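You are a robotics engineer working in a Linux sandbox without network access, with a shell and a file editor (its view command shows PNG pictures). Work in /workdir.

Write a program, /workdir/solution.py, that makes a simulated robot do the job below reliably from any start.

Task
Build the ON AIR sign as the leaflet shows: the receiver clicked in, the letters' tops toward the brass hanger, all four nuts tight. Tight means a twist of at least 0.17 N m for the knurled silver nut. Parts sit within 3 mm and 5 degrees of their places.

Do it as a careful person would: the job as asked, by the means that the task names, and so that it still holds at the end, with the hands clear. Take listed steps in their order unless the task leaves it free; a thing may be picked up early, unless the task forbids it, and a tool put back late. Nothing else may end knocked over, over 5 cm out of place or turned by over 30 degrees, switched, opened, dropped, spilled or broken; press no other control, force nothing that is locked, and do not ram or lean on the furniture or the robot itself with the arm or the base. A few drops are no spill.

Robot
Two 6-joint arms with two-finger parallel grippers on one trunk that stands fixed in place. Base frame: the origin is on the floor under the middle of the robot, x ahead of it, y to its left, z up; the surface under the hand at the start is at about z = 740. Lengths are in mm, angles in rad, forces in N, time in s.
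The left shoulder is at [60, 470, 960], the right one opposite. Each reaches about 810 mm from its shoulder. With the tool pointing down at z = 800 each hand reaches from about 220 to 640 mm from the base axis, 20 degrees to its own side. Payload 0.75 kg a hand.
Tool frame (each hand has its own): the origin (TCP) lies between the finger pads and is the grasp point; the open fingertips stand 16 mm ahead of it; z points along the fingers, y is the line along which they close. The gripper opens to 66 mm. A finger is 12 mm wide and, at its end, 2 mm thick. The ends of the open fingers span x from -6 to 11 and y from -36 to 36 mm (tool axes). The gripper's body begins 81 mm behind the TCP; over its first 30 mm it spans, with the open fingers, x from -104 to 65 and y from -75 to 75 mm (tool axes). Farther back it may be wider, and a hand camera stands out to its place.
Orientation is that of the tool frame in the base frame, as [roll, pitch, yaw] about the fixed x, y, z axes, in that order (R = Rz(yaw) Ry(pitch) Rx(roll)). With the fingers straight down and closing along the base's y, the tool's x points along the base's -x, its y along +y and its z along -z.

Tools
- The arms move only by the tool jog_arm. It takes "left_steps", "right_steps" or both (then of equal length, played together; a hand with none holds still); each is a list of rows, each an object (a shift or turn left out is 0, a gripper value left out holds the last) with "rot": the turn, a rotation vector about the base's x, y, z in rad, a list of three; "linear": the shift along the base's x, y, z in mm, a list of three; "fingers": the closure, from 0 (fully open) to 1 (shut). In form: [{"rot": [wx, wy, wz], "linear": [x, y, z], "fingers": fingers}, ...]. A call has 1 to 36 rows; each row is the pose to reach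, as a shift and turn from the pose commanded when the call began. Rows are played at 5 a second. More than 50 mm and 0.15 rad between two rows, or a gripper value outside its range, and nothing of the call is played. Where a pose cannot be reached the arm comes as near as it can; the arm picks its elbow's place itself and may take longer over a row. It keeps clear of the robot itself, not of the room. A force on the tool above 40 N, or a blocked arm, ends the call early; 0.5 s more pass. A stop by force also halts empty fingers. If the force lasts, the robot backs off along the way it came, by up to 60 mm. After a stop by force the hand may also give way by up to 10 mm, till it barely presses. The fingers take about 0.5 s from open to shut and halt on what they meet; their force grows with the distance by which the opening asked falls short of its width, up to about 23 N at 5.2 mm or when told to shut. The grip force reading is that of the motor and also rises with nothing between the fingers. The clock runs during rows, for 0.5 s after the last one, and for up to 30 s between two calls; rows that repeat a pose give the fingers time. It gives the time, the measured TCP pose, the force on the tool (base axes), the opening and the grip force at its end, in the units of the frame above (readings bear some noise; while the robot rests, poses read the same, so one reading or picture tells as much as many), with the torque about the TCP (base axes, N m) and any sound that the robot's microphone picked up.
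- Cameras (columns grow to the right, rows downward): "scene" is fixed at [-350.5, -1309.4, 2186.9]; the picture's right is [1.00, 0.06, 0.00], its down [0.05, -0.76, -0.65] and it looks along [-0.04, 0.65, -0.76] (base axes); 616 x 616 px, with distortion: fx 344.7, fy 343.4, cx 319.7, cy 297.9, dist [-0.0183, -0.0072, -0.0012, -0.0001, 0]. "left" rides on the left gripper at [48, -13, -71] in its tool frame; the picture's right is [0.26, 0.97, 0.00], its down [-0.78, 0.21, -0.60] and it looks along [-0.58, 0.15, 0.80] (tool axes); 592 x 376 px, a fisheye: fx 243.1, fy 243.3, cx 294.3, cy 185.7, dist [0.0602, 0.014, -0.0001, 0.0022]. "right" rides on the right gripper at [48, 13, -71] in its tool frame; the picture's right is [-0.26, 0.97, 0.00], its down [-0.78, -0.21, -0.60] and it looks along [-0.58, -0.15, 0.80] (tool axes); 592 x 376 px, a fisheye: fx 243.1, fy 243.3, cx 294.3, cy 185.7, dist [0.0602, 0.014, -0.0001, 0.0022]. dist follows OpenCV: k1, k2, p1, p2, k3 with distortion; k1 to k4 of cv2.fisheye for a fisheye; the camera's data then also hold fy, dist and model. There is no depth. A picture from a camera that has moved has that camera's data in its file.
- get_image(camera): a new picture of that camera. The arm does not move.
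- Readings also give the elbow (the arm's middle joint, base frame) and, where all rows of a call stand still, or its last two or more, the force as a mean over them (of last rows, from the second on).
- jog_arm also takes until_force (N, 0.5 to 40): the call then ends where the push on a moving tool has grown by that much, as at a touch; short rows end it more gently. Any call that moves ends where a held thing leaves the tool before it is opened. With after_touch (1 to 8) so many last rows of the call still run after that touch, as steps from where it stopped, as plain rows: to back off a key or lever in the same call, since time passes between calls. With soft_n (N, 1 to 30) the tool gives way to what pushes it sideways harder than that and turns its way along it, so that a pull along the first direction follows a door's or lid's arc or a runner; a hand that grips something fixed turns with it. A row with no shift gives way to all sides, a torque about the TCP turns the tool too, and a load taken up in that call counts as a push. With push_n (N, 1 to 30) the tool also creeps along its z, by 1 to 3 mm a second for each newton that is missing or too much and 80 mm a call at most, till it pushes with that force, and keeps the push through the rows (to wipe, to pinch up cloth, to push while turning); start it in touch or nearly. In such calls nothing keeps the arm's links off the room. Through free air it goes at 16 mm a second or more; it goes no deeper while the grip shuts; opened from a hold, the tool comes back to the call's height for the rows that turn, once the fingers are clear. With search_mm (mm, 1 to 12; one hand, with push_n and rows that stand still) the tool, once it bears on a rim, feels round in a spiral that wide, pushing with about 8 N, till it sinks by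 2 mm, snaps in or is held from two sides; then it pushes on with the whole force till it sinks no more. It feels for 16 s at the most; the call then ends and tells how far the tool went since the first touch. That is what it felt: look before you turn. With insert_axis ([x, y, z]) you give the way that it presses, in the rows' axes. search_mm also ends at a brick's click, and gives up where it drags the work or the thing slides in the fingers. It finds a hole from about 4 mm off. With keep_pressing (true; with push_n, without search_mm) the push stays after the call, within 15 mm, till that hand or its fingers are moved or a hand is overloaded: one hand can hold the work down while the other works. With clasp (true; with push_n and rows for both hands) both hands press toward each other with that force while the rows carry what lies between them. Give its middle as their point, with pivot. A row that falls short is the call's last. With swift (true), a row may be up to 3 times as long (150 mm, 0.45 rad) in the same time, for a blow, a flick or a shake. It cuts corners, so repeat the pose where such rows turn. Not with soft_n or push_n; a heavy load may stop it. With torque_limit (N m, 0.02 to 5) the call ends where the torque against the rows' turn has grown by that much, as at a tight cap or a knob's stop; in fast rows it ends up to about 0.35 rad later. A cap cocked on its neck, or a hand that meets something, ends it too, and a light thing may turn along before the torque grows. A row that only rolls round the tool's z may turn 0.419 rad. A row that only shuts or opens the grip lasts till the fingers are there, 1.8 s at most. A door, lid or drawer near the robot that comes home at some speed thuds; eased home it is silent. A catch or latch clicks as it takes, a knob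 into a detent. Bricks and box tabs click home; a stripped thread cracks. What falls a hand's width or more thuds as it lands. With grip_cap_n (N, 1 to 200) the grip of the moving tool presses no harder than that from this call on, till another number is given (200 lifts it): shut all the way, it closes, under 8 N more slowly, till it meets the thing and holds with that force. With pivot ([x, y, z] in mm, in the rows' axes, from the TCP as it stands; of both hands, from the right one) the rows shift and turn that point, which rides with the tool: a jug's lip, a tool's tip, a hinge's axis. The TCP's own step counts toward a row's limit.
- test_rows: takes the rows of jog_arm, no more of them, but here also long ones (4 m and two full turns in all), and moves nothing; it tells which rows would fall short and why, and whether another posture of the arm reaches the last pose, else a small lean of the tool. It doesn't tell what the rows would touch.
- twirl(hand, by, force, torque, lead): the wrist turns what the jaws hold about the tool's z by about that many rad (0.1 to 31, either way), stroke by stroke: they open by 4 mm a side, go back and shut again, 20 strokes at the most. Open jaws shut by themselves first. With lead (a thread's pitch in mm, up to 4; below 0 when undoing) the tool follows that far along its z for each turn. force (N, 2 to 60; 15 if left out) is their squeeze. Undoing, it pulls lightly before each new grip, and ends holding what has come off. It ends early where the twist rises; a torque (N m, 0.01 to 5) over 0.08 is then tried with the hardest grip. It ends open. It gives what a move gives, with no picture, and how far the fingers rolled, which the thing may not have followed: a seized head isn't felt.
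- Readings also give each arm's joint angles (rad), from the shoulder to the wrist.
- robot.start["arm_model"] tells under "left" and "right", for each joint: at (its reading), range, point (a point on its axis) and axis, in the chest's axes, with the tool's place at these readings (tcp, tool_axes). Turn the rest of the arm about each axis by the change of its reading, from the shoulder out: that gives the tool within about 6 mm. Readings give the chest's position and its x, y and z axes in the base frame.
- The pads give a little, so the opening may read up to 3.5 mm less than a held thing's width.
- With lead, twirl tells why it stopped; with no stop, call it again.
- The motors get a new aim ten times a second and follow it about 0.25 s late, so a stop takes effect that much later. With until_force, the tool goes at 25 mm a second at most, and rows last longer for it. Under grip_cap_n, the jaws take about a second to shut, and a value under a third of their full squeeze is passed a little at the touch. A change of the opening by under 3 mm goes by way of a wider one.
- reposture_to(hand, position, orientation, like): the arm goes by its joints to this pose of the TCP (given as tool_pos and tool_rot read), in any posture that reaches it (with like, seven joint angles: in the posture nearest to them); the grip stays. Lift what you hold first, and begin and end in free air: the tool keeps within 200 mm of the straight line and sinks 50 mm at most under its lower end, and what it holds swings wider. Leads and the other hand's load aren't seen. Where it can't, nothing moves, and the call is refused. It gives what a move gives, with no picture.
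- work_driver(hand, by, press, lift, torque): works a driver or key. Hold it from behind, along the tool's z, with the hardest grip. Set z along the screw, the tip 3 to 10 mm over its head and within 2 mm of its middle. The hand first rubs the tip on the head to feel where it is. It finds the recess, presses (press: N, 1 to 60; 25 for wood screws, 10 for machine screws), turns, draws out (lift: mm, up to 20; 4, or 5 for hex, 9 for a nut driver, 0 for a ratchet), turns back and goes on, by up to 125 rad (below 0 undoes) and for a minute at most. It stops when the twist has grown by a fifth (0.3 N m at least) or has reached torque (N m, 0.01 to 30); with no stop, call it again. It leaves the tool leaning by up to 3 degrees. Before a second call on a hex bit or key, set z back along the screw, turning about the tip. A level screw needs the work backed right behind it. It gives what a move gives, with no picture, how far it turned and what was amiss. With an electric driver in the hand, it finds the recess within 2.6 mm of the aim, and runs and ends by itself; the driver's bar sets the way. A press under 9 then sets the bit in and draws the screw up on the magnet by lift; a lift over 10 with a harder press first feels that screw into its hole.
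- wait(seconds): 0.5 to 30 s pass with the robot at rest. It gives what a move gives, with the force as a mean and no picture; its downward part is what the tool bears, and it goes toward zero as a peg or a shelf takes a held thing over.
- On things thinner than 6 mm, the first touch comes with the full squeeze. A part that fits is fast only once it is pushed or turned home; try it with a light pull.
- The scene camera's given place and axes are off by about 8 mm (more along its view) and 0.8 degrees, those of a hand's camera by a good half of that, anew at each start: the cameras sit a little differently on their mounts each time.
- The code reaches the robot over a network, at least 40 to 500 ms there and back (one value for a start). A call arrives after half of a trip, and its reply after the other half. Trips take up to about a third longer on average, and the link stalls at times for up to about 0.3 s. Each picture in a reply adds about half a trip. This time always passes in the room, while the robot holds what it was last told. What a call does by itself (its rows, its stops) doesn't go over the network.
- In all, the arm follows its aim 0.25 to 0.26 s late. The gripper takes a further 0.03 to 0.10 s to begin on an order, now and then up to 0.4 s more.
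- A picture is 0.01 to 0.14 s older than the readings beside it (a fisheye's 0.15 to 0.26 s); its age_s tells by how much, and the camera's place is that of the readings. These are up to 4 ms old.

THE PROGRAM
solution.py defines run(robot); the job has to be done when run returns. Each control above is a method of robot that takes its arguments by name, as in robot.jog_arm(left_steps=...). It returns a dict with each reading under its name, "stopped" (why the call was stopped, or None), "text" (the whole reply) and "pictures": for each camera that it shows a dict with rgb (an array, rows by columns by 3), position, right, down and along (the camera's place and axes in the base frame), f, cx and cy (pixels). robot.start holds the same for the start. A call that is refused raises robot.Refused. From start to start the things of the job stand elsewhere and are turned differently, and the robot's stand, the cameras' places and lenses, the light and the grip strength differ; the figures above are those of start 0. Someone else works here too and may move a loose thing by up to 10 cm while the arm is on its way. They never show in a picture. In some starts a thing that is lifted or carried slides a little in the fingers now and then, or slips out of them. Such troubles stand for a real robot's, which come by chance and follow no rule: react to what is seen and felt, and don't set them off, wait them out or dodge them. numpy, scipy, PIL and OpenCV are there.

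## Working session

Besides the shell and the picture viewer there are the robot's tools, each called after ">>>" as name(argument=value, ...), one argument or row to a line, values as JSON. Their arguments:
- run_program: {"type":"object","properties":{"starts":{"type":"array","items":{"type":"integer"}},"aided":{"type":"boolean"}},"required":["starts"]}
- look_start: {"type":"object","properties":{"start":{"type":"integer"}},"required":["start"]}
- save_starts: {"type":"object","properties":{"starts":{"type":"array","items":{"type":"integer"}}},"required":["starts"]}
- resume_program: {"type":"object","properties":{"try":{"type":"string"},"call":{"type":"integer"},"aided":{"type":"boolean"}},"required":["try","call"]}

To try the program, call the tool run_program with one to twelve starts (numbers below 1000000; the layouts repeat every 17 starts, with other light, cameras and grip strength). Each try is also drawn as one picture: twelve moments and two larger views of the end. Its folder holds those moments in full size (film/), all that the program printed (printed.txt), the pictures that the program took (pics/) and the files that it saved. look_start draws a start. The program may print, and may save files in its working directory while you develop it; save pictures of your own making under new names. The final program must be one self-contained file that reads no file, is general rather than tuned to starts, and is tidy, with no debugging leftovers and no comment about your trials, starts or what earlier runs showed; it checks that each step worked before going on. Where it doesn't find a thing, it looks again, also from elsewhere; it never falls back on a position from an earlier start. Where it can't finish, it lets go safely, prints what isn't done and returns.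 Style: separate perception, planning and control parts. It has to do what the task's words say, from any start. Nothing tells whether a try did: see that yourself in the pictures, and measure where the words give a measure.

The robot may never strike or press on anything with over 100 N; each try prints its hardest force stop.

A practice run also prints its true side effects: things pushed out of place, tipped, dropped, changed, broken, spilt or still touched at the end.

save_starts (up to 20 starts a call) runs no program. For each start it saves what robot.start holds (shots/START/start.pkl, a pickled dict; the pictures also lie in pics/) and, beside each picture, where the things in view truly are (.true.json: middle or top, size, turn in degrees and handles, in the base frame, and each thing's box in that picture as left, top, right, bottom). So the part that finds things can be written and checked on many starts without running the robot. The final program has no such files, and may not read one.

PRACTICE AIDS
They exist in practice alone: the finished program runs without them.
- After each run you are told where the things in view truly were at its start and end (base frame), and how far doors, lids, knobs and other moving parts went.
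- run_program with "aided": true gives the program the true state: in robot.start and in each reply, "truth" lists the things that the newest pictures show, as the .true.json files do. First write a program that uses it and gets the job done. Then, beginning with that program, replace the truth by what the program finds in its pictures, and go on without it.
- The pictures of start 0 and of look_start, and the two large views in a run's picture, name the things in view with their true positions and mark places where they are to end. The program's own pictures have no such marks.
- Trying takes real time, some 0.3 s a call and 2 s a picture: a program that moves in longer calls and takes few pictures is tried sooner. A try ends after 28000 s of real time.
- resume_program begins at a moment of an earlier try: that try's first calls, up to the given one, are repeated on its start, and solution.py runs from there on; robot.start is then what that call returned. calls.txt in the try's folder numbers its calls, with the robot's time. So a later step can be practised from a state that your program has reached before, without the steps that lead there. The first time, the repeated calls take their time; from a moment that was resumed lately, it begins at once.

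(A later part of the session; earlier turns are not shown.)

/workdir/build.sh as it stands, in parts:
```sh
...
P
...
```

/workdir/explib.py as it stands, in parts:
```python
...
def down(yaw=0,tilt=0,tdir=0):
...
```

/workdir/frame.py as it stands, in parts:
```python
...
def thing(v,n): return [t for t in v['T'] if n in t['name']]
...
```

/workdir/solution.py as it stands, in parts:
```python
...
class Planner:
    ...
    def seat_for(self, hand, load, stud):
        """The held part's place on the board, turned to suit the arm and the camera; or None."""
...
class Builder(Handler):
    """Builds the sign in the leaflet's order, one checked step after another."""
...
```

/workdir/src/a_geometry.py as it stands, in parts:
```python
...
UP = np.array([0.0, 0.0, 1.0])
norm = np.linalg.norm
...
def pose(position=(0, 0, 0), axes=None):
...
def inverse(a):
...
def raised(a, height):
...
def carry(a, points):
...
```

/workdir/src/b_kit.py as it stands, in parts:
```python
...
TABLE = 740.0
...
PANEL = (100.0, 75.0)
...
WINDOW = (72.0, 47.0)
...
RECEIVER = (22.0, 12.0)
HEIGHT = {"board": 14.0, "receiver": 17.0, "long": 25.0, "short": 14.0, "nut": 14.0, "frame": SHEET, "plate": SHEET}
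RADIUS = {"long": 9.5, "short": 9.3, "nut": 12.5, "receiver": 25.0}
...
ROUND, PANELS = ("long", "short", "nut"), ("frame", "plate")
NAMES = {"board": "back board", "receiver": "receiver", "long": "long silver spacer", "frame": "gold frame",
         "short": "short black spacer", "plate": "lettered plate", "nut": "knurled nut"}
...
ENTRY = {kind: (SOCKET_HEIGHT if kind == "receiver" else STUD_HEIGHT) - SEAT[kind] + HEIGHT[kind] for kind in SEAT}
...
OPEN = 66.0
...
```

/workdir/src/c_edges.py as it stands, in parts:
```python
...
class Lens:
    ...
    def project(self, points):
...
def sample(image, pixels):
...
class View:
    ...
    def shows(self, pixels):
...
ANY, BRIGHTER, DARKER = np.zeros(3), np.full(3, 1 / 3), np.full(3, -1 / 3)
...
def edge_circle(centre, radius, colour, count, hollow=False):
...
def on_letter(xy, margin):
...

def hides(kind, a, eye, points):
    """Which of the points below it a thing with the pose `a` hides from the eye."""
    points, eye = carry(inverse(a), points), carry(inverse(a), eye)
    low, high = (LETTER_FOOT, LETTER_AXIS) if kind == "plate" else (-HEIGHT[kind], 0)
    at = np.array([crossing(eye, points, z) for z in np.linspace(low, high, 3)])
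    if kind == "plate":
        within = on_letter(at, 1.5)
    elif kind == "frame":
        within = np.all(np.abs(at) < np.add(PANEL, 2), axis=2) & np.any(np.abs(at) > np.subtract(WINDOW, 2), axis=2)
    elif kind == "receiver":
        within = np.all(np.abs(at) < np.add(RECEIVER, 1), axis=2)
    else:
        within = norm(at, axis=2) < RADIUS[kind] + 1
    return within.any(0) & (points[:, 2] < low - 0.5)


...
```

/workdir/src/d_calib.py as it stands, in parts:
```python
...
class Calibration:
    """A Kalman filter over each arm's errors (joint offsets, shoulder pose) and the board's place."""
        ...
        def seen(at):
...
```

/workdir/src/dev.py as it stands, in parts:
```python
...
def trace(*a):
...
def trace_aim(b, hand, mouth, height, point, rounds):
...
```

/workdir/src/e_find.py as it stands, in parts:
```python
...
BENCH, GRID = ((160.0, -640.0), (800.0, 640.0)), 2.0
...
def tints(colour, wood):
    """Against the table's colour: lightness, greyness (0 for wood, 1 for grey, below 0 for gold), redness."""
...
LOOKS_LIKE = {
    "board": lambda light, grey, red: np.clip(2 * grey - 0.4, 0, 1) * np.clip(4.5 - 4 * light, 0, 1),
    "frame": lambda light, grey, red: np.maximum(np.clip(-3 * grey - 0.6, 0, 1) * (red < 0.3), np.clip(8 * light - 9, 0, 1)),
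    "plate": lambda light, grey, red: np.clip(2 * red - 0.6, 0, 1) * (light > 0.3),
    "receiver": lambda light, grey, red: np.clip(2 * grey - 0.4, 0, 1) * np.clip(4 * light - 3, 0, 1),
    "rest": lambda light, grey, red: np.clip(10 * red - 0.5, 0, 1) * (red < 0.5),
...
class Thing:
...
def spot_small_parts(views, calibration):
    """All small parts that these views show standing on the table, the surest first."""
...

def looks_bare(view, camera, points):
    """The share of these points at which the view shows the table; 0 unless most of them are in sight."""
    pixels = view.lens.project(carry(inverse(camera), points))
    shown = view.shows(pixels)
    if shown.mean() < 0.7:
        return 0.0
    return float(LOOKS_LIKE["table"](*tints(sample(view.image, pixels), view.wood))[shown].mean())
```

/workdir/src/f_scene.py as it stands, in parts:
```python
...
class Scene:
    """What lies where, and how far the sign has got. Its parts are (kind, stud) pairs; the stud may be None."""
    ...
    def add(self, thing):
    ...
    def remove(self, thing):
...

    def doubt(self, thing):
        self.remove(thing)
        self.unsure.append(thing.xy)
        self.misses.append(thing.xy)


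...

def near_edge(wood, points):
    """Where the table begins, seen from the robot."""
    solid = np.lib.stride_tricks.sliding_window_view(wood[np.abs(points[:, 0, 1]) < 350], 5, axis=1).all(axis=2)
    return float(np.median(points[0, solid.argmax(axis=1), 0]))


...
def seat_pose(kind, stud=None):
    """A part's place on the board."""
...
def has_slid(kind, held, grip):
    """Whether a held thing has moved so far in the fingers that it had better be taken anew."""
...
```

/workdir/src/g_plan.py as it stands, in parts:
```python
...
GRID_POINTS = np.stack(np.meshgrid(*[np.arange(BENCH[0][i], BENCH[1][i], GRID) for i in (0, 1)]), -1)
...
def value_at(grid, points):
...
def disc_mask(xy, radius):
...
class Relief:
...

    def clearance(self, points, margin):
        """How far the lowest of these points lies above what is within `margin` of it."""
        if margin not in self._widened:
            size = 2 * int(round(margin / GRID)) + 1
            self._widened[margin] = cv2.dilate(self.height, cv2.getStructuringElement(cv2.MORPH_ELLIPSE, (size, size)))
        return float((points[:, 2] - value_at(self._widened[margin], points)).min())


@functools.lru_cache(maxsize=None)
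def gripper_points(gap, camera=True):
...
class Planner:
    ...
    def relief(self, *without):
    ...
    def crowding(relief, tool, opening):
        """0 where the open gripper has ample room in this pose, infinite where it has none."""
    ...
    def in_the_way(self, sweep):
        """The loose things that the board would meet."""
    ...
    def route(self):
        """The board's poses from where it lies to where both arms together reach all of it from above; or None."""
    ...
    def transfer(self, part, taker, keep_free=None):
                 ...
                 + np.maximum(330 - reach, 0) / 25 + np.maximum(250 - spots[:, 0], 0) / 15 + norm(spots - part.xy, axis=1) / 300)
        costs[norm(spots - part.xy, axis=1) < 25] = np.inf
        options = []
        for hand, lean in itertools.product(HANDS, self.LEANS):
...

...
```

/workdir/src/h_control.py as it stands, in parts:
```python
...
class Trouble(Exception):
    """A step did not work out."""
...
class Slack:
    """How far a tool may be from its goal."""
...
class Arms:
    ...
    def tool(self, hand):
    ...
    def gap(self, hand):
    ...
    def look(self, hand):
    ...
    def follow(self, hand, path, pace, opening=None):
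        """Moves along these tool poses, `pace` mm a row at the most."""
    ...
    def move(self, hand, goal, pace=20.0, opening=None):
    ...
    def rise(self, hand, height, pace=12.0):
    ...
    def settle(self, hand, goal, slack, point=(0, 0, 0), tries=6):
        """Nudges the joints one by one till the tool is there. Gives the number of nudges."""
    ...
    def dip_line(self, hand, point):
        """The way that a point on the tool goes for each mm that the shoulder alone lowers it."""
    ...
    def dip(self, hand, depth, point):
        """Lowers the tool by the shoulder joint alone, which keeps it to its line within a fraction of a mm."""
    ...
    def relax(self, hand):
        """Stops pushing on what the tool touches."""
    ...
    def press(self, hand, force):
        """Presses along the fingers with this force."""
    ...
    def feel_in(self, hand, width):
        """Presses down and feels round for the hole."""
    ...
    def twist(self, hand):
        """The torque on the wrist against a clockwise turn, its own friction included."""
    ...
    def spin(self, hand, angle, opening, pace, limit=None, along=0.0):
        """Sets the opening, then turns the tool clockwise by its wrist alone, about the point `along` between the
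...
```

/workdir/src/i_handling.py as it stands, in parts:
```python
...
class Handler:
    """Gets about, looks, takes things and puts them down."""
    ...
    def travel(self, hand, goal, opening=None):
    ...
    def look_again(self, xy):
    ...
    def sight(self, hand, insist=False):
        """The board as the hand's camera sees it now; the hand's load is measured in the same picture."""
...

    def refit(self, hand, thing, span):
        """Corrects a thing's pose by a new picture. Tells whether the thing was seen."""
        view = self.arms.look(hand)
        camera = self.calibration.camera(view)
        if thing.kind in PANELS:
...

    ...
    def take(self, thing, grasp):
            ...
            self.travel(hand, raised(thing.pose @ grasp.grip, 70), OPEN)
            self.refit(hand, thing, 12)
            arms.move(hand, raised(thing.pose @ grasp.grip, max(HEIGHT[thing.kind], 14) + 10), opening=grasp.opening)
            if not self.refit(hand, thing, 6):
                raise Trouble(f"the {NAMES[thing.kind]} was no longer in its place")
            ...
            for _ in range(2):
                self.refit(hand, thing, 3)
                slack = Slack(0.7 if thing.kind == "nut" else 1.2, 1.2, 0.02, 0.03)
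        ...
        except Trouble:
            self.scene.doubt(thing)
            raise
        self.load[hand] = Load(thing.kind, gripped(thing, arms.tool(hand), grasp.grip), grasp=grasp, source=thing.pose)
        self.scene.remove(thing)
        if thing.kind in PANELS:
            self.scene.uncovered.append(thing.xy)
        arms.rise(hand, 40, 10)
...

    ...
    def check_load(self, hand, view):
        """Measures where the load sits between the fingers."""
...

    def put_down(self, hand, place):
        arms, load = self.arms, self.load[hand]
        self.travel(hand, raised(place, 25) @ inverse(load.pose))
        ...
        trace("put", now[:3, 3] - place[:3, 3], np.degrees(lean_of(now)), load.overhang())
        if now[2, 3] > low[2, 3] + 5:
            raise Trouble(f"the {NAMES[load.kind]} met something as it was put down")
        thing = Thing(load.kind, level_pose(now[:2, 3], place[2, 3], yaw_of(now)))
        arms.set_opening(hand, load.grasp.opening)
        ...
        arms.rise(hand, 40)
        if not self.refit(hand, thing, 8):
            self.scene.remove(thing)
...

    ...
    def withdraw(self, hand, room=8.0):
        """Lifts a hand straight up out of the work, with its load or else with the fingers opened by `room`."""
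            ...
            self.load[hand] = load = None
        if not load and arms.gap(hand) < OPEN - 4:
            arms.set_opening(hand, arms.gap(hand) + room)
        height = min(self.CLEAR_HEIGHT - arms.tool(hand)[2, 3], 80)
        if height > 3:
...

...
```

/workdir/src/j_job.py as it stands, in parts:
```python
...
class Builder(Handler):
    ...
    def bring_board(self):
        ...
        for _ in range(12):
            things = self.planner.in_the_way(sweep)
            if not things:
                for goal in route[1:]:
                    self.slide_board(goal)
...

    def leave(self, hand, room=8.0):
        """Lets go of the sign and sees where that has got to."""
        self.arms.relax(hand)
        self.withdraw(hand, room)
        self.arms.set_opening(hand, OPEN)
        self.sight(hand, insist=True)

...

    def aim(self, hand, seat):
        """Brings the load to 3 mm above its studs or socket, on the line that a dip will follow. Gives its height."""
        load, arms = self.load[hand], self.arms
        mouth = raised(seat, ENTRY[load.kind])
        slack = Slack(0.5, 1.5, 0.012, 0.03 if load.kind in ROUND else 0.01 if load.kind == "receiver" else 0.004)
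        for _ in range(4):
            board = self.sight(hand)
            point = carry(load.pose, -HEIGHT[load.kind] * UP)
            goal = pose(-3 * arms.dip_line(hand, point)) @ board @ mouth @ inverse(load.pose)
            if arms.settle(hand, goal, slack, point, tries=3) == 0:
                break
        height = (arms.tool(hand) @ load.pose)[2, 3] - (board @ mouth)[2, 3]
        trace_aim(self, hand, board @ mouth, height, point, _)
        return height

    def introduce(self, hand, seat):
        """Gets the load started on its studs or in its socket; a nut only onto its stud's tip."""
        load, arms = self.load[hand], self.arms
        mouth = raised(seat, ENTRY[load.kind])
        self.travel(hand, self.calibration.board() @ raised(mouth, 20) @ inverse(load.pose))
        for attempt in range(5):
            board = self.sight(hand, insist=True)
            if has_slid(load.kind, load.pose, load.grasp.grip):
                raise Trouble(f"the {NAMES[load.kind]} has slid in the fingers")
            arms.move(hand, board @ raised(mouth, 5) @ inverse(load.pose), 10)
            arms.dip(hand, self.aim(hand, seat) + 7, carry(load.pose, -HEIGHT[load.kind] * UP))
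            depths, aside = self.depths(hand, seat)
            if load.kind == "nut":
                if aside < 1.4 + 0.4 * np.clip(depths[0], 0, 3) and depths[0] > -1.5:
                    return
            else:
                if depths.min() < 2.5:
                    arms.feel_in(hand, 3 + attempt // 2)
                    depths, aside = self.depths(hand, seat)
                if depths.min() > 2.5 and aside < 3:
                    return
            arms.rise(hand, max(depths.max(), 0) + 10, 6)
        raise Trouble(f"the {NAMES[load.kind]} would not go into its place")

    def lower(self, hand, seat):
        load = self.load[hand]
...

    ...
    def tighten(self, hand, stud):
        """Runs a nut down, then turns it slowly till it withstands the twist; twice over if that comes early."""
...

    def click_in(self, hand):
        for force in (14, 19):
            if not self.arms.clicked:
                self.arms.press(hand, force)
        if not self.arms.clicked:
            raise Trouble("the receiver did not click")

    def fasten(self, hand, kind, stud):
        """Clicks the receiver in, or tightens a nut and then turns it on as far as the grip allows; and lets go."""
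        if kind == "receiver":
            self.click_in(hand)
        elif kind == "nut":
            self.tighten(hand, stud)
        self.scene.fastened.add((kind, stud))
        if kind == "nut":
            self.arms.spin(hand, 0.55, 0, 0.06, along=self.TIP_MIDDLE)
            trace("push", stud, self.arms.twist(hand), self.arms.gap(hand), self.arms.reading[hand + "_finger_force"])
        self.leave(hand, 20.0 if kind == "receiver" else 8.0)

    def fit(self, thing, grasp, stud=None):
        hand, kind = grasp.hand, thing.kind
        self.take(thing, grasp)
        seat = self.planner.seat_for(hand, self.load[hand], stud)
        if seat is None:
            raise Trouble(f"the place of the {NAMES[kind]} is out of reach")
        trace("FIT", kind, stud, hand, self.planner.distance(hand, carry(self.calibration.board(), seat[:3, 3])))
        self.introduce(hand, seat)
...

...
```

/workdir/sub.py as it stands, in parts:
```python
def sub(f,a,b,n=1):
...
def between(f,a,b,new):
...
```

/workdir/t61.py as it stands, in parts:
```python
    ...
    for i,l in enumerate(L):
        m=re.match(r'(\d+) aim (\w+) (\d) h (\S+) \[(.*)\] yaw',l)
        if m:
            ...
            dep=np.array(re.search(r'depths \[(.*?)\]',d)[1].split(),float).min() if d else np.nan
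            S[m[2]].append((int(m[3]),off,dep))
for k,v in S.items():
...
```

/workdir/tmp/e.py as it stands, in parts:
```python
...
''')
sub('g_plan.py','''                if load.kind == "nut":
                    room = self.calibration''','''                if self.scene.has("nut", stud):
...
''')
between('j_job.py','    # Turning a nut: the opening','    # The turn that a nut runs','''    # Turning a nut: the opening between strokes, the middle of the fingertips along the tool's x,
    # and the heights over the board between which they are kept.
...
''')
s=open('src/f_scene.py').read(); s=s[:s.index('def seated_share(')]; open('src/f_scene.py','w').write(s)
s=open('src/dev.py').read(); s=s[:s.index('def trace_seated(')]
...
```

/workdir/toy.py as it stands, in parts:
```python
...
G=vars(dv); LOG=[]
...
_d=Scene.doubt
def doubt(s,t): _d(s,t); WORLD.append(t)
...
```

View /workdir/tmp/a.png

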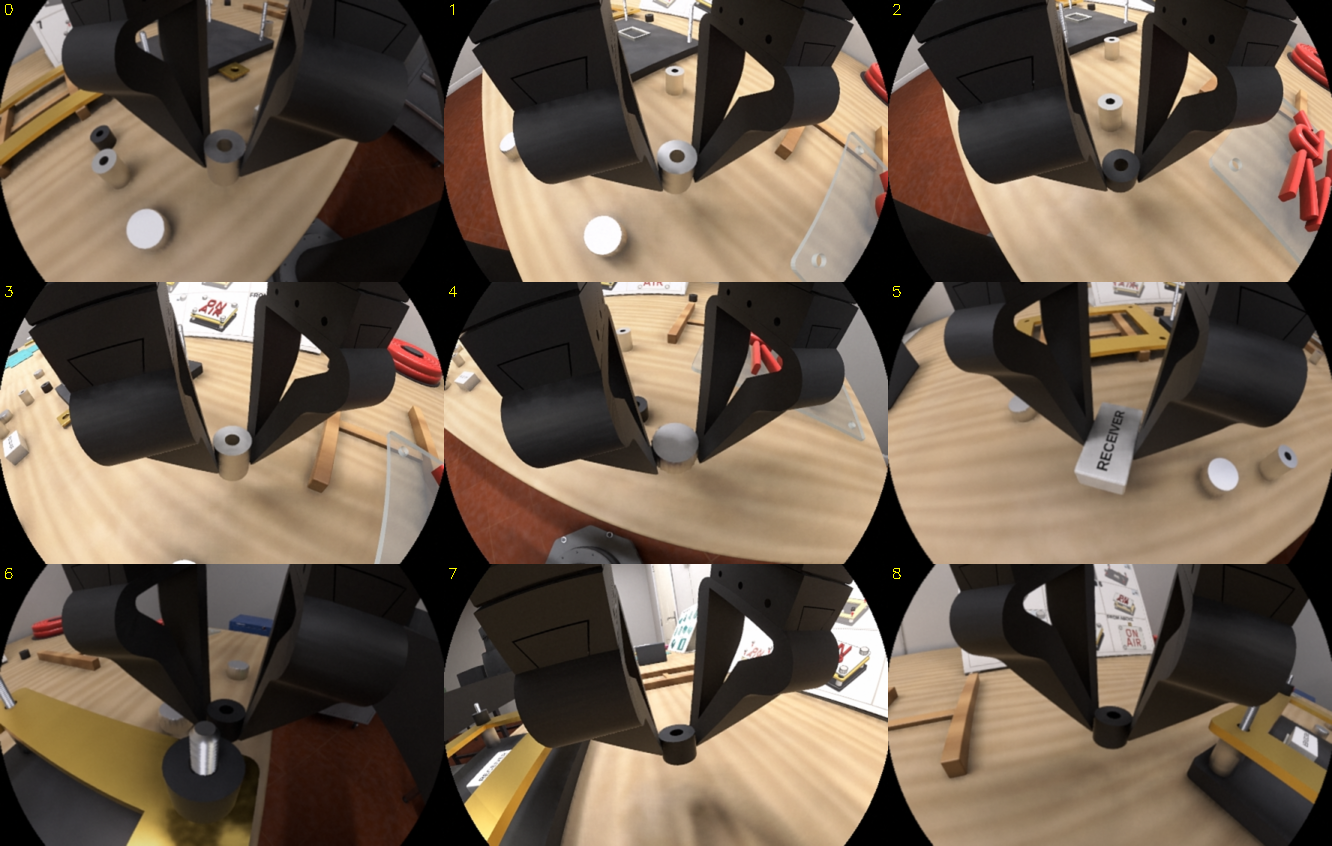

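```bash
cd /workdir; python - <<'P'
from sub import *
# perception
sub('c_edges.py','def hides(kind, a, eye, points):\n    """Which of the points below it a thing with the pose `a` hides from the eye."""','def hides(kind, a, eye, points, margin=1.0):\n    """Which of the points below it a thing with the pose `a` hides from the eye."""')
sub('c_edges.py','on_letter(at, 1.5)','on_letter(at, margin + 0.5)')
sub('c_edges.py','np.all(np.abs(at) < np.add(PANEL, 2), axis=2) & np.any(np.abs(at) > np.subtract(WINDOW, 2), axis=2)','np.all(np.abs(at) - margin - 1 < PANEL, axis=2) & np.any(np.abs(at) + margin + 1 > WINDOW, axis=2)')
sub('c_edges.py','np.add(RECEIVER, 1), axis=2)','np.add(RECEIVER, margin), axis=2)')
sub('c_edges.py','< RADIUS[kind] + 1\n','< RADIUS[kind] + margin\n')
between('e_find.py','def looks_bare','\n\n\n','XXX') if False else None
s=open('src/e_find.py').read(); i=s.index('def looks_bare')
open('src/e_find.py','w').write(s[:i]+'''def shows_table(view, camera, points):
    """For each of these points that is in the picture, whether it has the table's colour."""
    pixels = view.lens.project(carry(inverse(camera), points))
    return LOOKS_LIKE["table"](*tints(sample(view.image, pixels), view.wood))[view.shows(pixels)] > 0


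''')
between('f_scene.py','    def doubt(self, thing):','def near_edge','''    def doubt(self, xy):
        self.unsure.append(xy)
        self.misses.append(xy)


def lies_over(panel, xy, margin):
    return bool(np.all(np.abs(carry(inverse(panel), np.r_[xy, panel[2, 3]])[:2]) < np.add(PANEL, margin)))


def open_parts(scene, views, calibration):
    """The small parts in these views that are neither on the board nor under a panel."""
    covers = [(calibration.board(), 4)] + [(panel.pose, -2) for panel in scene.panels.values()]
    return [part for part in spot_small_parts(views, calibration)
            if part.weight > 0.15 and not any(lies_over(cover, part.xy, margin) for cover, margin in covers)]


def update_parts(scene, views, calibration):
    """Strikes off the parts that these views show to be gone, and adds the new ones."""
    def gone(part):
        face = carry(part.pose, edge_circle(np.zeros(3), 6.5, ANY, 12)[:, :3])
        looks = [shows_table(view, calibration.camera(view), face) for view in views
                 if norm(calibration.camera(view)[:3, 3] - part.pose[:3, 3]) < 330]
        return any(len(bare) > 8 and bare.mean() > 0.9 for bare in looks)

    found = open_parts(scene, views, calibration)
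    kept = [old for old in scene.parts if all(norm(old.xy - new.xy) > 17 for new in found) and not gone(old)]
    scene.parts = found + kept
    trace("parts", *["%s(%d,%d)%.1f" % (part.kind, *part.xy, part.weight) for part in scene.parts])


def add_newcomers(scene, view, calibration, xy):
    """Adds the parts that have come to lie near a spot. Tells whether there are any."""
    new = [part for part in open_parts(scene, [view], calibration)
           if norm(part.xy - xy) < 80 and all(norm(part.xy - old.xy) > 17 for old in scene.parts)]
    scene.parts += new
    trace("newcomers", *["%s(%d,%d)%.1f" % (part.kind, *part.xy, part.weight) for part in new])
    return bool(new)


''')
# planning
between('g_plan.py','    def clearance(self','@functools','''    def _within(self, points, margin):
        """The greatest height within `margin` of each point."""
        if margin not in self._widened:
            size = 2 * int(round(margin / GRID)) + 1
            self._widened[margin] = cv2.dilate(self.height, cv2.getStructuringElement(cv2.MORPH_ELLIPSE, (size, size)))
        return value_at(self._widened[margin], points)

    def clearance(self, points, margin):
        """How far the lowest of these points lies above what is within `margin` of it."""
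        return float((points[:, 2] - self._within(points, margin)).min())

    def hides(self, eye, points):
        """Which of these points can't be seen from the eye."""
        rays = points + np.linspace(0, 0.8, 40)[:, None, None] * (eye - points)
        return (rays[..., 2] < self._within(rays, 8)).any(axis=0)


''')
sub('g_plan.py','''        costs[norm(spots - part.xy, axis=1) < 25] = np.inf
''','''        for xy in [part.xy] + self.scene.misses:
            costs[norm(spots - xy, axis=1) < 25] = np.inf
''')
# handling
sub('i_handling.py','''    def refit(self, hand, thing, span):
        """Corrects a thing's pose by a new picture. Tells whether the thing was seen."""
        view = self.arms.look(hand)
''','''    def refit(self, view, thing, span):
        """Corrects a thing's pose by a picture. Tells whether the thing was seen."""
''')
sub('i_handling.py','''            self.refit(hand, thing, 12)
''','''            view = arms.look(hand)
            self.refit(view, thing, 12)
            if add_newcomers(self.scene, view, self.calibration, thing.xy) \\
                    and np.isinf(self.planner.crowding(self.planner.relief(thing), thing.pose @ grasp.grip, grasp.opening)):
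                raise Trouble(f"something lay in the way of the {NAMES[thing.kind]}")
''')
sub('i_handling.py','self.refit(hand, thing, 6)','self.refit(arms.look(hand), thing, 6)')
sub('i_handling.py','self.refit(hand, thing, 3)','self.refit(arms.look(hand), thing, 3)')
sub('i_handling.py','self.refit(hand, thing, 8)','self.refit(arms.look(hand), thing, 8)')
sub('i_handling.py','''            self.scene.doubt(thing)
''','''            self.scene.remove(thing)
            self.scene.doubt(thing.xy)
''')
sub('i_handling.py','''    def put_down(self, hand, place):
''','''    def check_place(self, hand, place):
        """Makes sure that nothing has come to lie where a small part is to be put down."""
        arms, load = self.arms, self.load[hand]
        self.travel(hand, raised(place, 60) @ inverse(load.pose))
        view = arms.look(hand)
        self.check_load(hand, view)
        camera = self.calibration.camera(view)
        points = np.insert(GRID_POINTS[disc_mask(place[:2, 3], RADIUS[load.kind] + 8)], 2, TABLE + 12, axis=1)
        hidden = hides(load.kind, arms.tool(hand) @ load.pose, camera[:3, 3], points, 4)
        hidden |= self.planner.relief().hides(camera[:3, 3], points)
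        trace("place", len(points), hidden.sum(), -1 if hidden.all() else (~shows_table(view, camera, points[~hidden])).sum())
        if not hidden.all() and (~shows_table(view, camera, points[~hidden])).sum() > 6:
            self.scene.doubt(place[:2, 3])
            raise Trouble(f"something lay where the {NAMES[load.kind]} was to be put down")

    def put_down(self, hand, place):
''')
sub('i_handling.py','''        if now[2, 3] > low[2, 3] + 5:
''','''        if now[2, 3] > low[2, 3] + 5:
            self.scene.doubt(place[:2, 3])
''')
sub('i_handling.py','''            self.take(thing, grasp)
            self.put_down(grasp.hand, place)
''','''            self.take(thing, grasp)
            if thing.kind not in PANELS:
                self.check_place(grasp.hand, place)
            self.put_down(grasp.hand, place)
''')
sub('i_handling.py','''        if not load and arms.gap(hand) < OPEN - 4:
''','''        if not load and arms.gap(hand) < OPEN - 4:
            arms.relax(hand)
''')
# job
sub('j_job.py','''        self.arms.relax(hand)
        self.withdraw(hand, room)
''','''        self.withdraw(hand, room)
''')
sub('j_job.py','''            things = self.planner.in_the_way(sweep)
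            if not things:
''','''            if not self.planner.in_the_way(sweep):
                self.look_again(route[-1][:2, 3])
            things = self.planner.in_the_way(sweep)
            if not things:
''')
between('j_job.py','    def aim(self','    def lower(self','''    def aim(self, hand, seat):
        """Brings the load to 3 mm above its studs or socket, on the line that a dip will follow. Gives its height."""
        load, arms = self.load[hand], self.arms
        mouth = raised(seat, ENTRY[load.kind])
        yaw = 0.03 if load.kind in ROUND else 0.01 if load.kind == "receiver" else 0.004
        for ease in (1.0, 1.0, 1.3, 1.6, 1.9, 2.2):
            board = self.sight(hand)
            point = carry(load.pose, -HEIGHT[load.kind] * UP)
            goal = pose(-3 * arms.dip_line(hand, point)) @ board @ mouth @ inverse(load.pose)
            slack = Slack(0.5 * ease, min(1.5 * ease, 2.0), 0.012 * ease, yaw * ease)
            if arms.settle(hand, goal, slack, point, tries=3) == 0:
                break
        height = (arms.tool(hand) @ load.pose)[2, 3] - (board @ mouth)[2, 3]
        trace_aim(self, hand, board @ mouth, height, point, ease)
        return height

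    def enter(self, hand, seat, width):
        """After a dip: feels for the way in if need be, and presses the receiver home. Tells whether the load is in."""
        kind, (depths, aside) = self.load[hand].kind, self.depths(hand, seat)
        if kind == "nut":
            return aside < 1.4 + 0.4 * np.clip(depths[0], 0, 3) and depths[0] > -1.5
        if depths.min() < 2.5:
            self.arms.feel_in(hand, width)
            depths, aside = self.depths(hand, seat)
        started = depths.min() > 2.5 and aside < 3
        return (self.arms.clicked or started and self.click_in(hand)) if kind == "receiver" else started

    def introduce(self, hand, seat):
        """Gets the load started on its studs; a nut only onto its stud's tip, the receiver right into its socket."""
        load, arms = self.load[hand], self.arms
        mouth = raised(seat, ENTRY[load.kind])
        self.travel(hand, self.calibration.board() @ raised(mouth, 20) @ inverse(load.pose))
        for attempt in range(5):
            board = self.sight(hand, insist=True)
            if has_slid(load.kind, load.pose, load.grasp.grip):
                raise Trouble(f"the {NAMES[load.kind]} has slid in the fingers")
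            arms.move(hand, board @ raised(mouth, 5) @ inverse(load.pose), 10)
            arms.dip(hand, self.aim(hand, seat) + 7, carry(load.pose, -HEIGHT[load.kind] * UP))
            if self.enter(hand, seat, 3 + attempt // 2):
                return
            arms.rise(hand, max((board @ mouth)[2, 3] - (arms.tool(hand) @ load.pose)[2, 3], 0) + 10, 6)
        raise Trouble(f"the {NAMES[load.kind]} would not go into its place")

''')
between('j_job.py','    def click_in(self','    def fit(self','''    def click_in(self, hand):
        """Presses the receiver down. Tells whether it clicked."""
        for force in (14, 19):
            if not self.arms.clicked:
                self.arms.press(hand, force)
        return self.arms.clicked

    def fasten(self, hand, kind, stud):
        """Clicks the receiver in, or tightens a nut and then turns it on as far as the grip allows; and lets go."""
        if kind == "receiver" and not self.click_in(hand):
            self.scene.fitted.discard((kind, stud))
            self.scene.add(Thing(kind, self.calibration.board() @ raised(seat_pose(kind), 3)))
            raise Trouble("the receiver did not click")
        if kind == "nut":
            self.tighten(hand, stud)
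        self.scene.fastened.add((kind, stud))
        if kind == "nut":
            self.arms.spin(hand, 0.55, 0, 0.06, along=self.TIP_MIDDLE)
            trace("push", stud, self.arms.twist(hand), self.arms.gap(hand), self.arms.reading[hand + "_finger_force"])
        self.leave(hand, 20.0 if kind == "receiver" else 8.0)

''')
P
grep -n "looks_bare\|\.doubt(\|refit(" src/*.py toy.py; sed -n 1,200p toy.py | head -120
```

```text
src/i_handling.py:99:    def refit(self, view, thing, span):
src/i_handling.py:126:            self.refit(view, thing, 12)
src/i_handling.py:131:            if not self.refit(arms.look(hand), thing, 6):
src/i_handling.py:135:                self.refit(arms.look(hand), thing, 3)
src/i_handling.py:142:            self.scene.doubt(thing.xy)
src/i_handling.py:175:            self.scene.doubt(place[:2, 3])
src/i_handling.py:188:            self.scene.doubt(place[:2, 3])
src/i_handling.py:195:        if not self.refit(arms.look(hand), thing, 8):
# kinematic toy world: exercises the job's logic without pictures
from t14 import *
import dv,random,sys
G=vars(dv); LOG=[]
def tr(*a):
    if a[0] in SHOW: print(*a)
SHOW=set(sys.argv[3].split(',')) if len(sys.argv)>3 else {'SETBACK'}
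for n in ('trace_jog','trace_aim'): G[n]=lambda *a:None
G['trace']=tr
class Robot:
    class Refused(Exception): pass
    def __init__(s,p):
        s.K={h:Kinematics(h) for h in HANDS}; s.p=p; s.t=0
        s.cmd={'left':tool_pose([350,33,1010]),'right':tool_pose([395,-294,1050])}; s.gap={h:66. for h in HANDS}; s.turn=0
        pic=dict(position=[0,0,0],right=[1,0,0],down=[0,1,0],along=[0,0,1]); s.start=dict(s.reply(),pictures={h:pic for h in HANDS})
    def reply(s,stopped=None,heard=None):
        r={'stopped':stopped,'t':s.t,'heard':heard,'text':''}
        for h in HANDS:
            K=s.K[h]; q=K.backward(s.cmd[h]); assert q is not None
            reach=norm((carry(K.forward(q),-K.HAND*UP)-K.shoulder)[:2])/500
            T=K.forward(q-np.array([0.0,0.005-0.0256*reach,-0.013,-0.001,0.004,0.005]))
            r.update({h+'_tool_pos':T[:3,3],h+'_tool_rot':Rotation.from_matrix(T[:3,:3]).as_euler('xyz'),h+'_finger_gap':s.gap[h],h+'_finger_force':0,h+'_moment':[0,0,.1],h+'_wrist_force':[0,0,0],h+'_joint angles':np.insert(q,2,0)})
        return r
    def jog_arm(s,**k):
        h='left' if 'left_steps' in k else 'right'; rows=k[h+'_steps']; C=s.cmd[h]; prev=C
        assert 1<=len(rows)<=36
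        for r in rows:
            T=pose(C[:3,3]+r.get('linear',[0,0,0]),rot(r.get('rot',[0,0,0]))@C[:3,:3]); d=step_between(prev,T); prev=T
            if norm(d[:3])>50 or norm(d[3:])>(.419 if norm(d[3:5])<.03 and norm(d[:3])<2 else .15): print('REFUSED',d); raise s.Refused('long')
        s.cmd[h]=T; s.t+=len(rows)*.2+.8; stopped=None
        f=rows[-1].get('fingers')
        if f is not None: s.gap[h]=66*(1-f) if f<1 else s.width
        if 'torque_limit' in k:
            s.turn+=1
            if k['torque_limit']==.17 and max(B.scene.nut_turns.values())>0 and norm(np.subtract(rows[2]['rot'],rows[1]['rot']))<.115 and random.random()<.8: stopped='the torque grew'
        if not stopped and random.random()<s.p:
            stopped='left the tool' if B.load[h] and random.random()<.5 else 'force'
            if stopped!='force': 
                s.gap[h]=0; ld=B.load[h]; WORLD.append(Thing(ld.kind,ld.source))
        return s.reply(stopped,'snap' if k.get('push_n',0)>10 and random.random()<.4 else None)
def stock(scene,views,cal):
    if scene.bare is None: vars(scene).update({k:v for k,v in vars(S).items() if k in ('parts','panels','rests','bare','edge')})
    if 'plate' not in scene.panels or norm(scene.panels['plate'].xy-P0)>30: WORLD.extend(HIDDEN); HIDDEN.clear()
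    while WORLD: scene.add(WORLD.pop())
G['take_stock']=stock; G['fit_mount']=lambda v,n:(n,1); G['measure_held']=lambda *a:None
def cob(v,cal): cal.set_board(C.board(),1,.01); return {'l':1}
G['calibrate_on_board']=cob
G['track_board']=lambda v,cal,sc,ld=None: None if random.random()<R.p*3 else cal.board()
G['find_board_again']=lambda *a:True
Arms.look=lambda s,h:View(h,s.q[h],s.gap(h),None,None); Arms.prepare=lambda s,v:v
Handler.refit=lambda s,h,t,sp: random.random()>R.p*3
_d=Scene.doubt
def doubt(s,t): _d(s,t); WORLD.append(t)
Scene.doubt=doubt
_c=Handler.close_on
def close_on(s,g,k): R.width=g.width-1; _c(s,g,k)
Handler.close_on=close_on
_r=Builder.return_to
def ret(s,k,st): R.width=24 if k=='nut' else 0; _r(s,k,st)
Builder.return_to=ret
_dp=Builder.depths
def dp(s,h,seat):
    r=_dp(s,h,seat); return (np.array([1.]),.5) if s.load[h].kind=='nut' else r
Builder.depths=dp
import collections; SB=collections.Counter()
def tr(*a):
    if a[0]=='SETBACK': SB[str(a[1])[:44]]+=1
    elif a[0] in SHOW: print(*a)
G['trace']=tr
for s in eval(sys.argv[1]):
    random.seed(s); C,S,P=scene_of(s); WORLD=[]; P0=S.panels['plate'].xy
    HIDDEN=[Thing(k,level_pose(c,TABLE+HEIGHT[k],y)) for k,c,y in truth(s) if k in ROUND and lies_over(S.panels['plate'].pose,c[:2],-2)]
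    for k in ROUND:
        if sum(t.kind==k for t in S.parts+HIDDEN)<4: WORLD.append(Thing(k,level_pose((560,-20),TABLE+HEIGHT[k])))
    R=Robot(float(sys.argv[2])); B=Builder(R); t0=time.time()
    G['print']=lambda *a:None
    B.build(); B.stand_clear(); print(s,'undone',len(B.undone()),dict(SB),SB.clear() or '','t %.0f'%R.t,'cpu %.0f'%(time.time()-t0),flush=True)
```

```bash
cd /workdir; python - <<'P'
s=open('toy.py').read()
s=s.replace("""_d=Scene.doubt
def doubt(s,t): _d(s,t); WORLD.append(t)
Scene.doubt=doubt
""","""_t=Handler.take
def take(s,t,g):
    try: _t(s,t,g)
    except Trouble:
        if s.load[g.hand] is None and t not in s.scene.things() and not any(w.kind==t.kind and norm(w.xy-t.xy)<1 for w in WORLD): WORLD.append(t)
        raise
Handler.take=take
G['add_newcomers']=lambda *a:random.random()<.2
G['shows_table']=lambda v,c,p:np.full(len(p),random.random()>R.p*30)
Calibration.camera=lambda s,v:s.tool(v.hand,v.q)@pose([48,0,-71])
""")
s=s.replace("k.get('push_n',0)>10 and random.random()<.4","k.get('push_n',0)>10 and random.random()<.3")
open('toy.py','w').write(s)
s=open('t61.py').read().replace(r"aim (\w+) (\d) h",r"aim (\w+) (\S+) h").replace("int(m[3])","round((float(m[3])-1)/.3) if '.' in m[3] else int(m[3])"); open('t61.py','w').write(s)
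P
(OMP_NUM_THREADS=1 timeout 550 python toy.py "[0,8,2,4]" 0 > tmp/toyA.txt 2>&1 &  OMP_NUM_THREADS=1 timeout 550 python toy.py "[1,3,5,16]" 0.005 > tmp/toyB.txt 2>&1; wait); cut -c1-400 tmp/toyA.txt tmp/toyB.txt
```

```text
0 undone 0 {}  t 1329 cpu 17
8 undone 0 {}  t 1457 cpu 18
2 undone 0 {}  t 1285 cpu 19
4 undone 0 {}  t 1346 cpu 13
1 undone 15 {'the right arm force': 1, "the receiver didn't stay where it was put": 1, 'no receiver was found': 12}  t 1227 cpu 24
3 undone 1 {'the left arm left the tool': 1, 'the left arm force': 1, "the knurled nut didn't stay where it was put": 1, 'no knurled nut was found': 16, 'the right arm force': 1}  t 2388 cpu 28
5 undone 0 {'the long silver spacer was no longer in its ': 1, 'the right arm force': 2, 'something lay where the short black spacer w': 1, 'the left arm left the tool': 1, 'the back board was no longer in its place': 1, 'the left arm force': 1, 'the knurled nut was no longer in its place': 1}  t 1530 cpu 22
16 undone 11 {'something lay where the long silver spacer w': 1, "the long silver spacer didn't stay where it ": 1, 'something lay where the short black spacer w': 1, 'the right arm left the tool': 1, 'no long silver spacer was found': 13, 'the left arm force': 2, 'the right arm force': 1}  t 1748 cpu 37
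```

```bash
cd /workdir; python - <<'P'
s=open('toy.py').read()
s=s.replace("Handler.take=take\n","""Handler.take=take
_p=Handler.put_down
def put(s,h,pl):
    k=s.load[h].kind
    try: _p(s,h,pl)
    except Trouble as e:
        if 'stay' in str(e): WORLD.append(Thing(k,pl))
        raise
Handler.put_down=put
""")
open('toy.py','w').write(s)
P
for s in 306 309 314; do grep "STEP receiver" runs/017_start$s/trace.txt | head -5 | tr '\n' ';'; echo; done; sed -n '80,88p' runs/017_start309/calls.txt | cut -c1-100; sed -n '70,78p' runs/017_start309/calls.txt | cut -c1-100;  sed -n '132,142p' runs/017_start306/calls.txt | cut -c1-100; sed -n '40,44p' runs/017_start314/calls.txt | cut -c1-100
```

```text
0 STEP receiver [None] t 0.00;42 STEP receiver [None] t 73.10;129 STEP receiver [None] t 246.90;141 STEP receiver [None] t 273.40;179 STEP receiver [None] t 347.90;
0 STEP receiver [None] t 0.00;42 STEP receiver [None] t 72.20;74 STEP receiver [None] t 145.10;
0 STEP receiver [None] t 0.00;42 STEP receiver [None] t 73.50;85 STEP receiver [None] t 164.90;108 STEP receiver [None] t 206.90;204 STEP receiver [None] t 374.80;
80 154.2 s get_image
81 155.9 s jog_arm
82 157.6 s jog_arm
83 157.7 s get_image
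84 159.2 s jog_arm
85 161.8 s jog_arm
86 161.9 s get_image
87 166.1 s jog_arm
88 166.2 s get_image
70 138.8 s jog_arm
71 140.2 s jog_arm
72 143.7 s jog_arm
73 145.1 s jog_arm
74 145.2 s get_image
75 148.7 s jog_arm
76 148.8 s get_image
77 151.3 s jog_arm
78 151.4 s get_image
132 254.4 s jog_arm
133 254.6 s get_image
134 256.1 s jog_arm
135 258.9 s jog_arm
136 263.2 s jog_arm
137 263.4 s get_image
138 268.3 s jog_arm
139 268.5 s get_image
140 273.4 s jog_arm
141 273.6 s get_image
142 277.6 s jog_arm
40 70.6 s get_image
41 73.5 s jog_arm
42 73.7 s get_image
43 93.8 s jog_arm
44 93.9 s get_image
```

```bash
cd /workdir; cat > x8.py <<'P'


Builder.ORDER = Builder.ORDER[:1]
_fit, _once = Builder.fit, []


def _bad_fit(self, thing, grasp, stud=None):
    if _once or not 140 < float(REC.start['t']) < 150:
        return _fit(self, thing, grasp, stud)
    _once.append(1)
    hand, arms = grasp.hand, self.arms
    self.take(thing, grasp)
    load = self.load[hand]
    mouth = self.planner.seat_for(hand, load, stud) @ pose([3.5, 0, 0])
    self.travel(hand, self.calibration.board() @ raised(mouth, 26) @ inverse(load.pose))
    arms.move(hand, self.sight(hand) @ raised(mouth, 11) @ inverse(load.pose), 10)
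    arms.dip(hand, self.aim(hand, mouth) + 1, carry(load.pose, -17 * UP))
    self.load[hand] = None
    self.scene.fitted.add(("receiver", None))
    self.leave(hand, 20)


Builder.fit = _bad_fit
P
./build.sh "017_start306:141 017_start309:74 017_start314:42" x8.py; ls -la solution.py
```

```text
-rw-r--r-- 1 agent agent 163805 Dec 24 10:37 solution.py
```

>>> resume_program(
  try="017_start309",
  call=73,
)

```text
start 309: the program ran to its end; ended at 384 s after 143 calls; force stops 0; side effects: none; picture: runs/018_start309/film.png
truly, at the start (base frame, mm): studded back board middle [457.0, 32.0, 774.0], turned 85.0 degrees; gold frame middle [495.0, 290.0, 757.0], turned -90.0 degrees; lettered clear plate middle [460.0, -316.0, 762.0], turned 33.0 degrees; long silver spacer middle [590.0, 113.0, 752.0], turned 57.0 degrees; short black spacer middle [437.0, 433.0, 747.0], turned -90.0 degrees; long silver spacer middle [600.0, -53.0, 752.0], turned 79.0 degrees; short black spacer middle [292.0, -209.0, 747.0], turned 111.0 degrees; long silver spacer middle [296.0, 287.0, 752.0], turned -16.0 degrees; short black spacer middle [325.0, 32.0, 747.0], turned 73.0 degrees; long silver spacer middle [499.0, -114.0, 752.0], turned 116.0 degrees; short black spacer middle [236.0, -122.0, 747.0], turned 19.0 degrees; white receiver middle [347.0, 211.0, 748.0], turned -40.0 degrees; knurled silver nut middle [271.0, 239.0, 747.0], turned 46.0 degrees; knurled silver nut middle [583.0, 25.0, 747.0], turned 175.0 degrees; knurled silver nut middle [302.0, 152.0, 747.0], turned 54.0 degrees; knurled silver nut middle [301.0, -295.0, 747.0], turned 124.0 degrees
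truly, at the end (base frame, mm): studded back board middle [301.0, -4.0, 774.0], turned 85.0 degrees; gold frame middle [495.0, 290.0, 757.0], turned -90.0 degrees; lettered clear plate middle [460.0, -316.0, 762.0], turned 33.0 degrees; short black spacer middle [437.0, 433.0, 747.0], turned -90.0 degrees; long silver spacer middle [600.0, -53.0, 752.0], turned 79.0 degrees; short black spacer middle [292.0, -209.0, 747.0], turned 111.0 degrees; long silver spacer middle [296.0, 287.0, 752.0], turned -16.0 degrees; short black spacer middle [256.0, 182.0, 747.0], turned 73.0 degrees; long silver spacer middle [499.0, -114.0, 752.0], turned 116.0 degrees; short black spacer middle [236.0, -122.0, 747.0], turned 19.0 degrees; white receiver middle [331.0, -7.0, 763.0], turned -95.0 degrees; knurled silver nut middle [271.0, 239.0, 747.0], turned 46.0 degrees; knurled silver nut middle [583.0, 25.0, 747.0], turned 175.0 degrees; knurled silver nut middle [302.0, 152.0, 747.0], turned 54.0 degrees; knurled silver nut middle [301.0, -295.0, 747.0], turned 124.0 degrees; shipping label middle [458.0, 655.0, 815.0], turned -90.0 degrees
Setback: the receiver did not click
Setback: the receiver has slid in the fingers
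The sign is built.
```

>>> resume_program(
  try="017_start314",
  call=41,
)

```text
start 314: the program ran to its end; ended at 439 s after 207 calls; force stops 0; side effects: none; picture: runs/019_start314/film.png
truly, at the start (base frame, mm): studded back board middle [535.0, -74.0, 774.0], turned -167.0 degrees; gold frame middle [545.0, 240.0, 757.0], turned -90.0 degrees; lettered clear plate middle [447.0, -309.0, 762.0], turned -98.0 degrees; long silver spacer middle [409.0, 279.0, 752.0], turned -150.0 degrees; short black spacer middle [381.0, -113.0, 747.0], turned -92.0 degrees; long silver spacer middle [341.0, -121.0, 752.0], turned -39.0 degrees; short black spacer middle [386.0, -29.0, 747.0], turned 46.0 degrees; long silver spacer middle [435.0, 118.0, 752.0], turned 148.0 degrees; short black spacer middle [555.0, 70.0, 747.0], turned -178.0 degrees; long silver spacer middle [325.0, -360.0, 752.0], turned 9.0 degrees; short black spacer middle [408.0, -393.0, 747.0], turned 7.0 degrees; white receiver middle [626.0, 75.0, 748.0], turned -61.0 degrees; knurled silver nut middle [411.0, 375.0, 747.0], turned 85.0 degrees; knurled silver nut middle [296.0, -145.0, 747.0], turned -156.0 degrees; knurled silver nut middle [358.0, 174.0, 747.0], turned 164.0 degrees; knurled silver nut middle [320.0, -9.0, 747.0], turned 105.0 degrees
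truly, at the end (base frame, mm): studded back board middle [373.0, -2.0, 774.0], turned -92.0 degrees; gold frame middle [545.0, 240.0, 757.0], turned -90.0 degrees; lettered clear plate middle [447.0, -309.0, 762.0], turned -98.0 degrees; short black spacer middle [334.0, -263.0, 747.0], turned -93.0 degrees; long silver spacer middle [403.0, -447.0, 752.0], turned -67.0 degrees; short black spacer middle [343.0, -174.0, 747.0], turned 46.0 degrees; long silver spacer middle [419.0, 155.0, 752.0], turned 148.0 degrees; long silver spacer middle [325.0, -360.0, 752.0], turned 9.0 degrees; short black spacer middle [408.0, -393.0, 747.0], turned 7.0 degrees; white receiver middle [343.0, -1.0, 763.0], turned 88.0 degrees; knurled silver nut middle [296.0, -145.0, 747.0], turned -156.0 degrees; knurled silver nut middle [301.0, -215.0, 747.0], turned 105.0 degrees; shipping label middle [508.0, 605.0, 815.0], turned -90.0 degrees; label feeder middle [546.0, 605.0, 777.0], turned -90.0 degrees; teal mailer right inner wall middle [415.0, 756.0, 741.0], turned to 0.0 degrees (shut 90.0, open 0.0)
truly, parts that move: teal mailer right inner wall turns from 90 (shut) to 0 (open) degrees: 0 at the start, 0 to 0 on the way, 0 at the end
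Setback: the long silver spacer was no longer in its place
The sign is built.
```

>>> resume_program(
  try="017_start306",
  call=140,
)

```text
start 306: the program ran to its end; ended at 332 s after 37 calls; force stops 0; side effects: none; picture: runs/020_start306/film.png
truly, at the start (base frame, mm): studded back board middle [473.0, -115.0, 774.0], turned -91.0 degrees; gold frame middle [495.0, 190.0, 757.0], turned -90.0 degrees; lettered clear plate middle [492.0, -442.0, 759.0], turned 72.0 degrees; long silver spacer middle [314.0, 126.0, 752.0], turned -136.0 degrees; short black spacer middle [292.0, 72.0, 747.0], turned -123.0 degrees; long silver spacer middle [347.0, -156.0, 752.0], turned 145.0 degrees; short black spacer middle [349.0, -264.0, 747.0], turned -14.0 degrees; long silver spacer middle [241.0, 162.0, 752.0], turned -100.0 degrees; short black spacer middle [444.0, 48.0, 747.0], turned -152.0 degrees; long silver spacer middle [354.0, -330.0, 752.0], turned -100.0 degrees; short black spacer middle [272.0, -436.0, 747.0], turned -129.0 degrees; white receiver middle [325.0, -97.0, 748.0], turned -106.0 degrees; knurled silver nut middle [318.0, 170.0, 747.0], turned -9.0 degrees; knurled silver nut middle [279.0, -328.0, 747.0], turned 93.0 degrees; knurled silver nut middle [606.0, 32.0, 747.0], turned 114.0 degrees; knurled silver nut middle [250.0, -200.0, 747.0], turned 160.0 degrees
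truly, at the end (base frame, mm): studded back board middle [333.0, -1.0, 774.0], turned -91.0 degrees; gold frame middle [495.0, 190.0, 757.0], turned -90.0 degrees; lettered clear plate middle [492.0, -442.0, 759.0], turned 72.0 degrees; long silver spacer middle [314.0, 126.0, 752.0], turned -136.0 degrees; short black spacer middle [279.0, 207.0, 747.0], turned -124.0 degrees; long silver spacer middle [310.0, -220.0, 752.0], turned 146.0 degrees; short black spacer middle [349.0, -264.0, 747.0], turned -14.0 degrees; long silver spacer middle [241.0, 162.0, 752.0], turned -100.0 degrees; short black spacer middle [374.0, 161.0, 747.0], turned -151.0 degrees; long silver spacer middle [354.0, -330.0, 752.0], turned -100.0 degrees; short black spacer middle [272.0, -436.0, 747.0], turned -129.0 degrees; white receiver middle [303.0, -1.0, 763.0], turned -92.0 degrees; knurled silver nut middle [318.0, 170.0, 747.0], turned -9.0 degrees; knurled silver nut middle [279.0, -328.0, 747.0], turned 93.0 degrees; knurled silver nut middle [606.0, 32.0, 747.0], turned 114.0 degrees; knurled silver nut middle [250.0, -200.0, 747.0], turned 160.0 degrees
The sign is built.
```

```bash
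cd /workdir; grep -E "STEP|TAKE|SETBACK|put|aim|depths|jog|RETURN|grip|newcomers .|place" runs/018_start309/trace.txt | sed -E "s/\{'push_n': ([0-9]+)[^}]*\}/push\1/; s/ +/ /g" | cut -c1-140; grep -hE "SETBACK|aim|depths|newcomers .|place|parts" runs/019_start314/trace.txt runs/020_start306/trace.txt | cut -c1-250
```

```text
0 STEP receiver [None] t 145.10
0 TAKE receiver left [344.99 211.21] lean 0.00 cost 0.00
7 grip receiver 22.80 24.00
29 aim receiver 2.20 h 2.1 [-0.29 -0.06 -0. ] yaw 0.36
35 STEP receiver [None] t 194.00
35 RETURN receiver None right
44 jog right push14 [331.25 2.25 790.4 ] [-3.7, -7.5, 16.7] 0.00 
45 jog right push19 [331.38 3.83 790.31] [-4.6, -8.5, 19.4] 0.00 
45 SETBACK the receiver did not click t 215.00
50 STEP receiver [None] t 223.30
50 TAKE receiver left [330.46 -4.5 ] lean 0.00 cost 0.72
58 grip receiver 22.80 24.00
87 aim receiver 2.20 h 2.6 [ 1.08 -1.44 0.05] yaw 0.89
89 depths [-0.8] aside [-2.07 1.46] F [-5.8, 6.2, 12.4]
90 jog left push9 [329.44 -13.05 779.9 ] [-13.6, 10.5, 14.6] 22.80 the left tool went since the first touch: [-0.9, -0.4, -2.9]
91 depths [2.61] aside [-5.12 -0.1 ] F [-13.6, 10.5, 14.6]
93 SETBACK the receiver has slid in the fingers t 298.90
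98 put [-1.61 1.61 1.86] 0.14 0.00
104 STEP receiver [None] t 322.70
104 TAKE receiver left [331.33 4.32] lean 0.00 cost 0.88
114 grip receiver 22.80 24.00
132 aim receiver 1.60 h 3.1 [-0.18 0.2 0.02] yaw -0.29
134 depths [2.86] aside [-0.19 1.12] F [1.8, -4.0, 2.2]
135 jog left push14 [330.63 -4.79 778.84] [-8.3, 15.3, 15.4] 22.80 heard: snap
11 place 241 27 0
31 place 333 97 0
42 SETBACK the long silver spacer was no longer in its place t 142.80
51 parts nut(297,-145)1.1 short(344,-175)0.9 short(382,-115)0.8 long(412,-164)0.7 nut(300,-215)0.4 long(437,116)1.4 short(557,67)1.3 nut(359,173)1.2 receiver(625,73)0.7 nut(415,373)0.6 long(412,278)0.6 long(324,-361)0.4
62 place 241 56 0
80 place 241 65 0
98 place 241 54 0
116 place 241 0 0
127 parts nut(295,-143)0.4 short(341,-174)0.3 nut(359,174)0.2 nut(300,-215)0.4 receiver(625,73)0.7 nut(415,373)0.6 long(412,278)0.6 long(324,-361)0.4 short(334,-265)1.0 long(404,-448)1.0 long(422,153)1.0 short(423,206)1.0
161 place 861 0 0
197 aim receiver 1.60 h 1.3 [1.07 0.15 0.01] yaw 0.47
199 depths [3.48] aside [ 0.25 -0.64] F [2.6, -3.8, 0.5]
27 aim receiver 1.90 h 2.5 [-0.6   0.28  0.01] yaw 0.19
29 depths [4.3] aside [0.94 0.15] F [1.9, 1.3, 0.6]
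```

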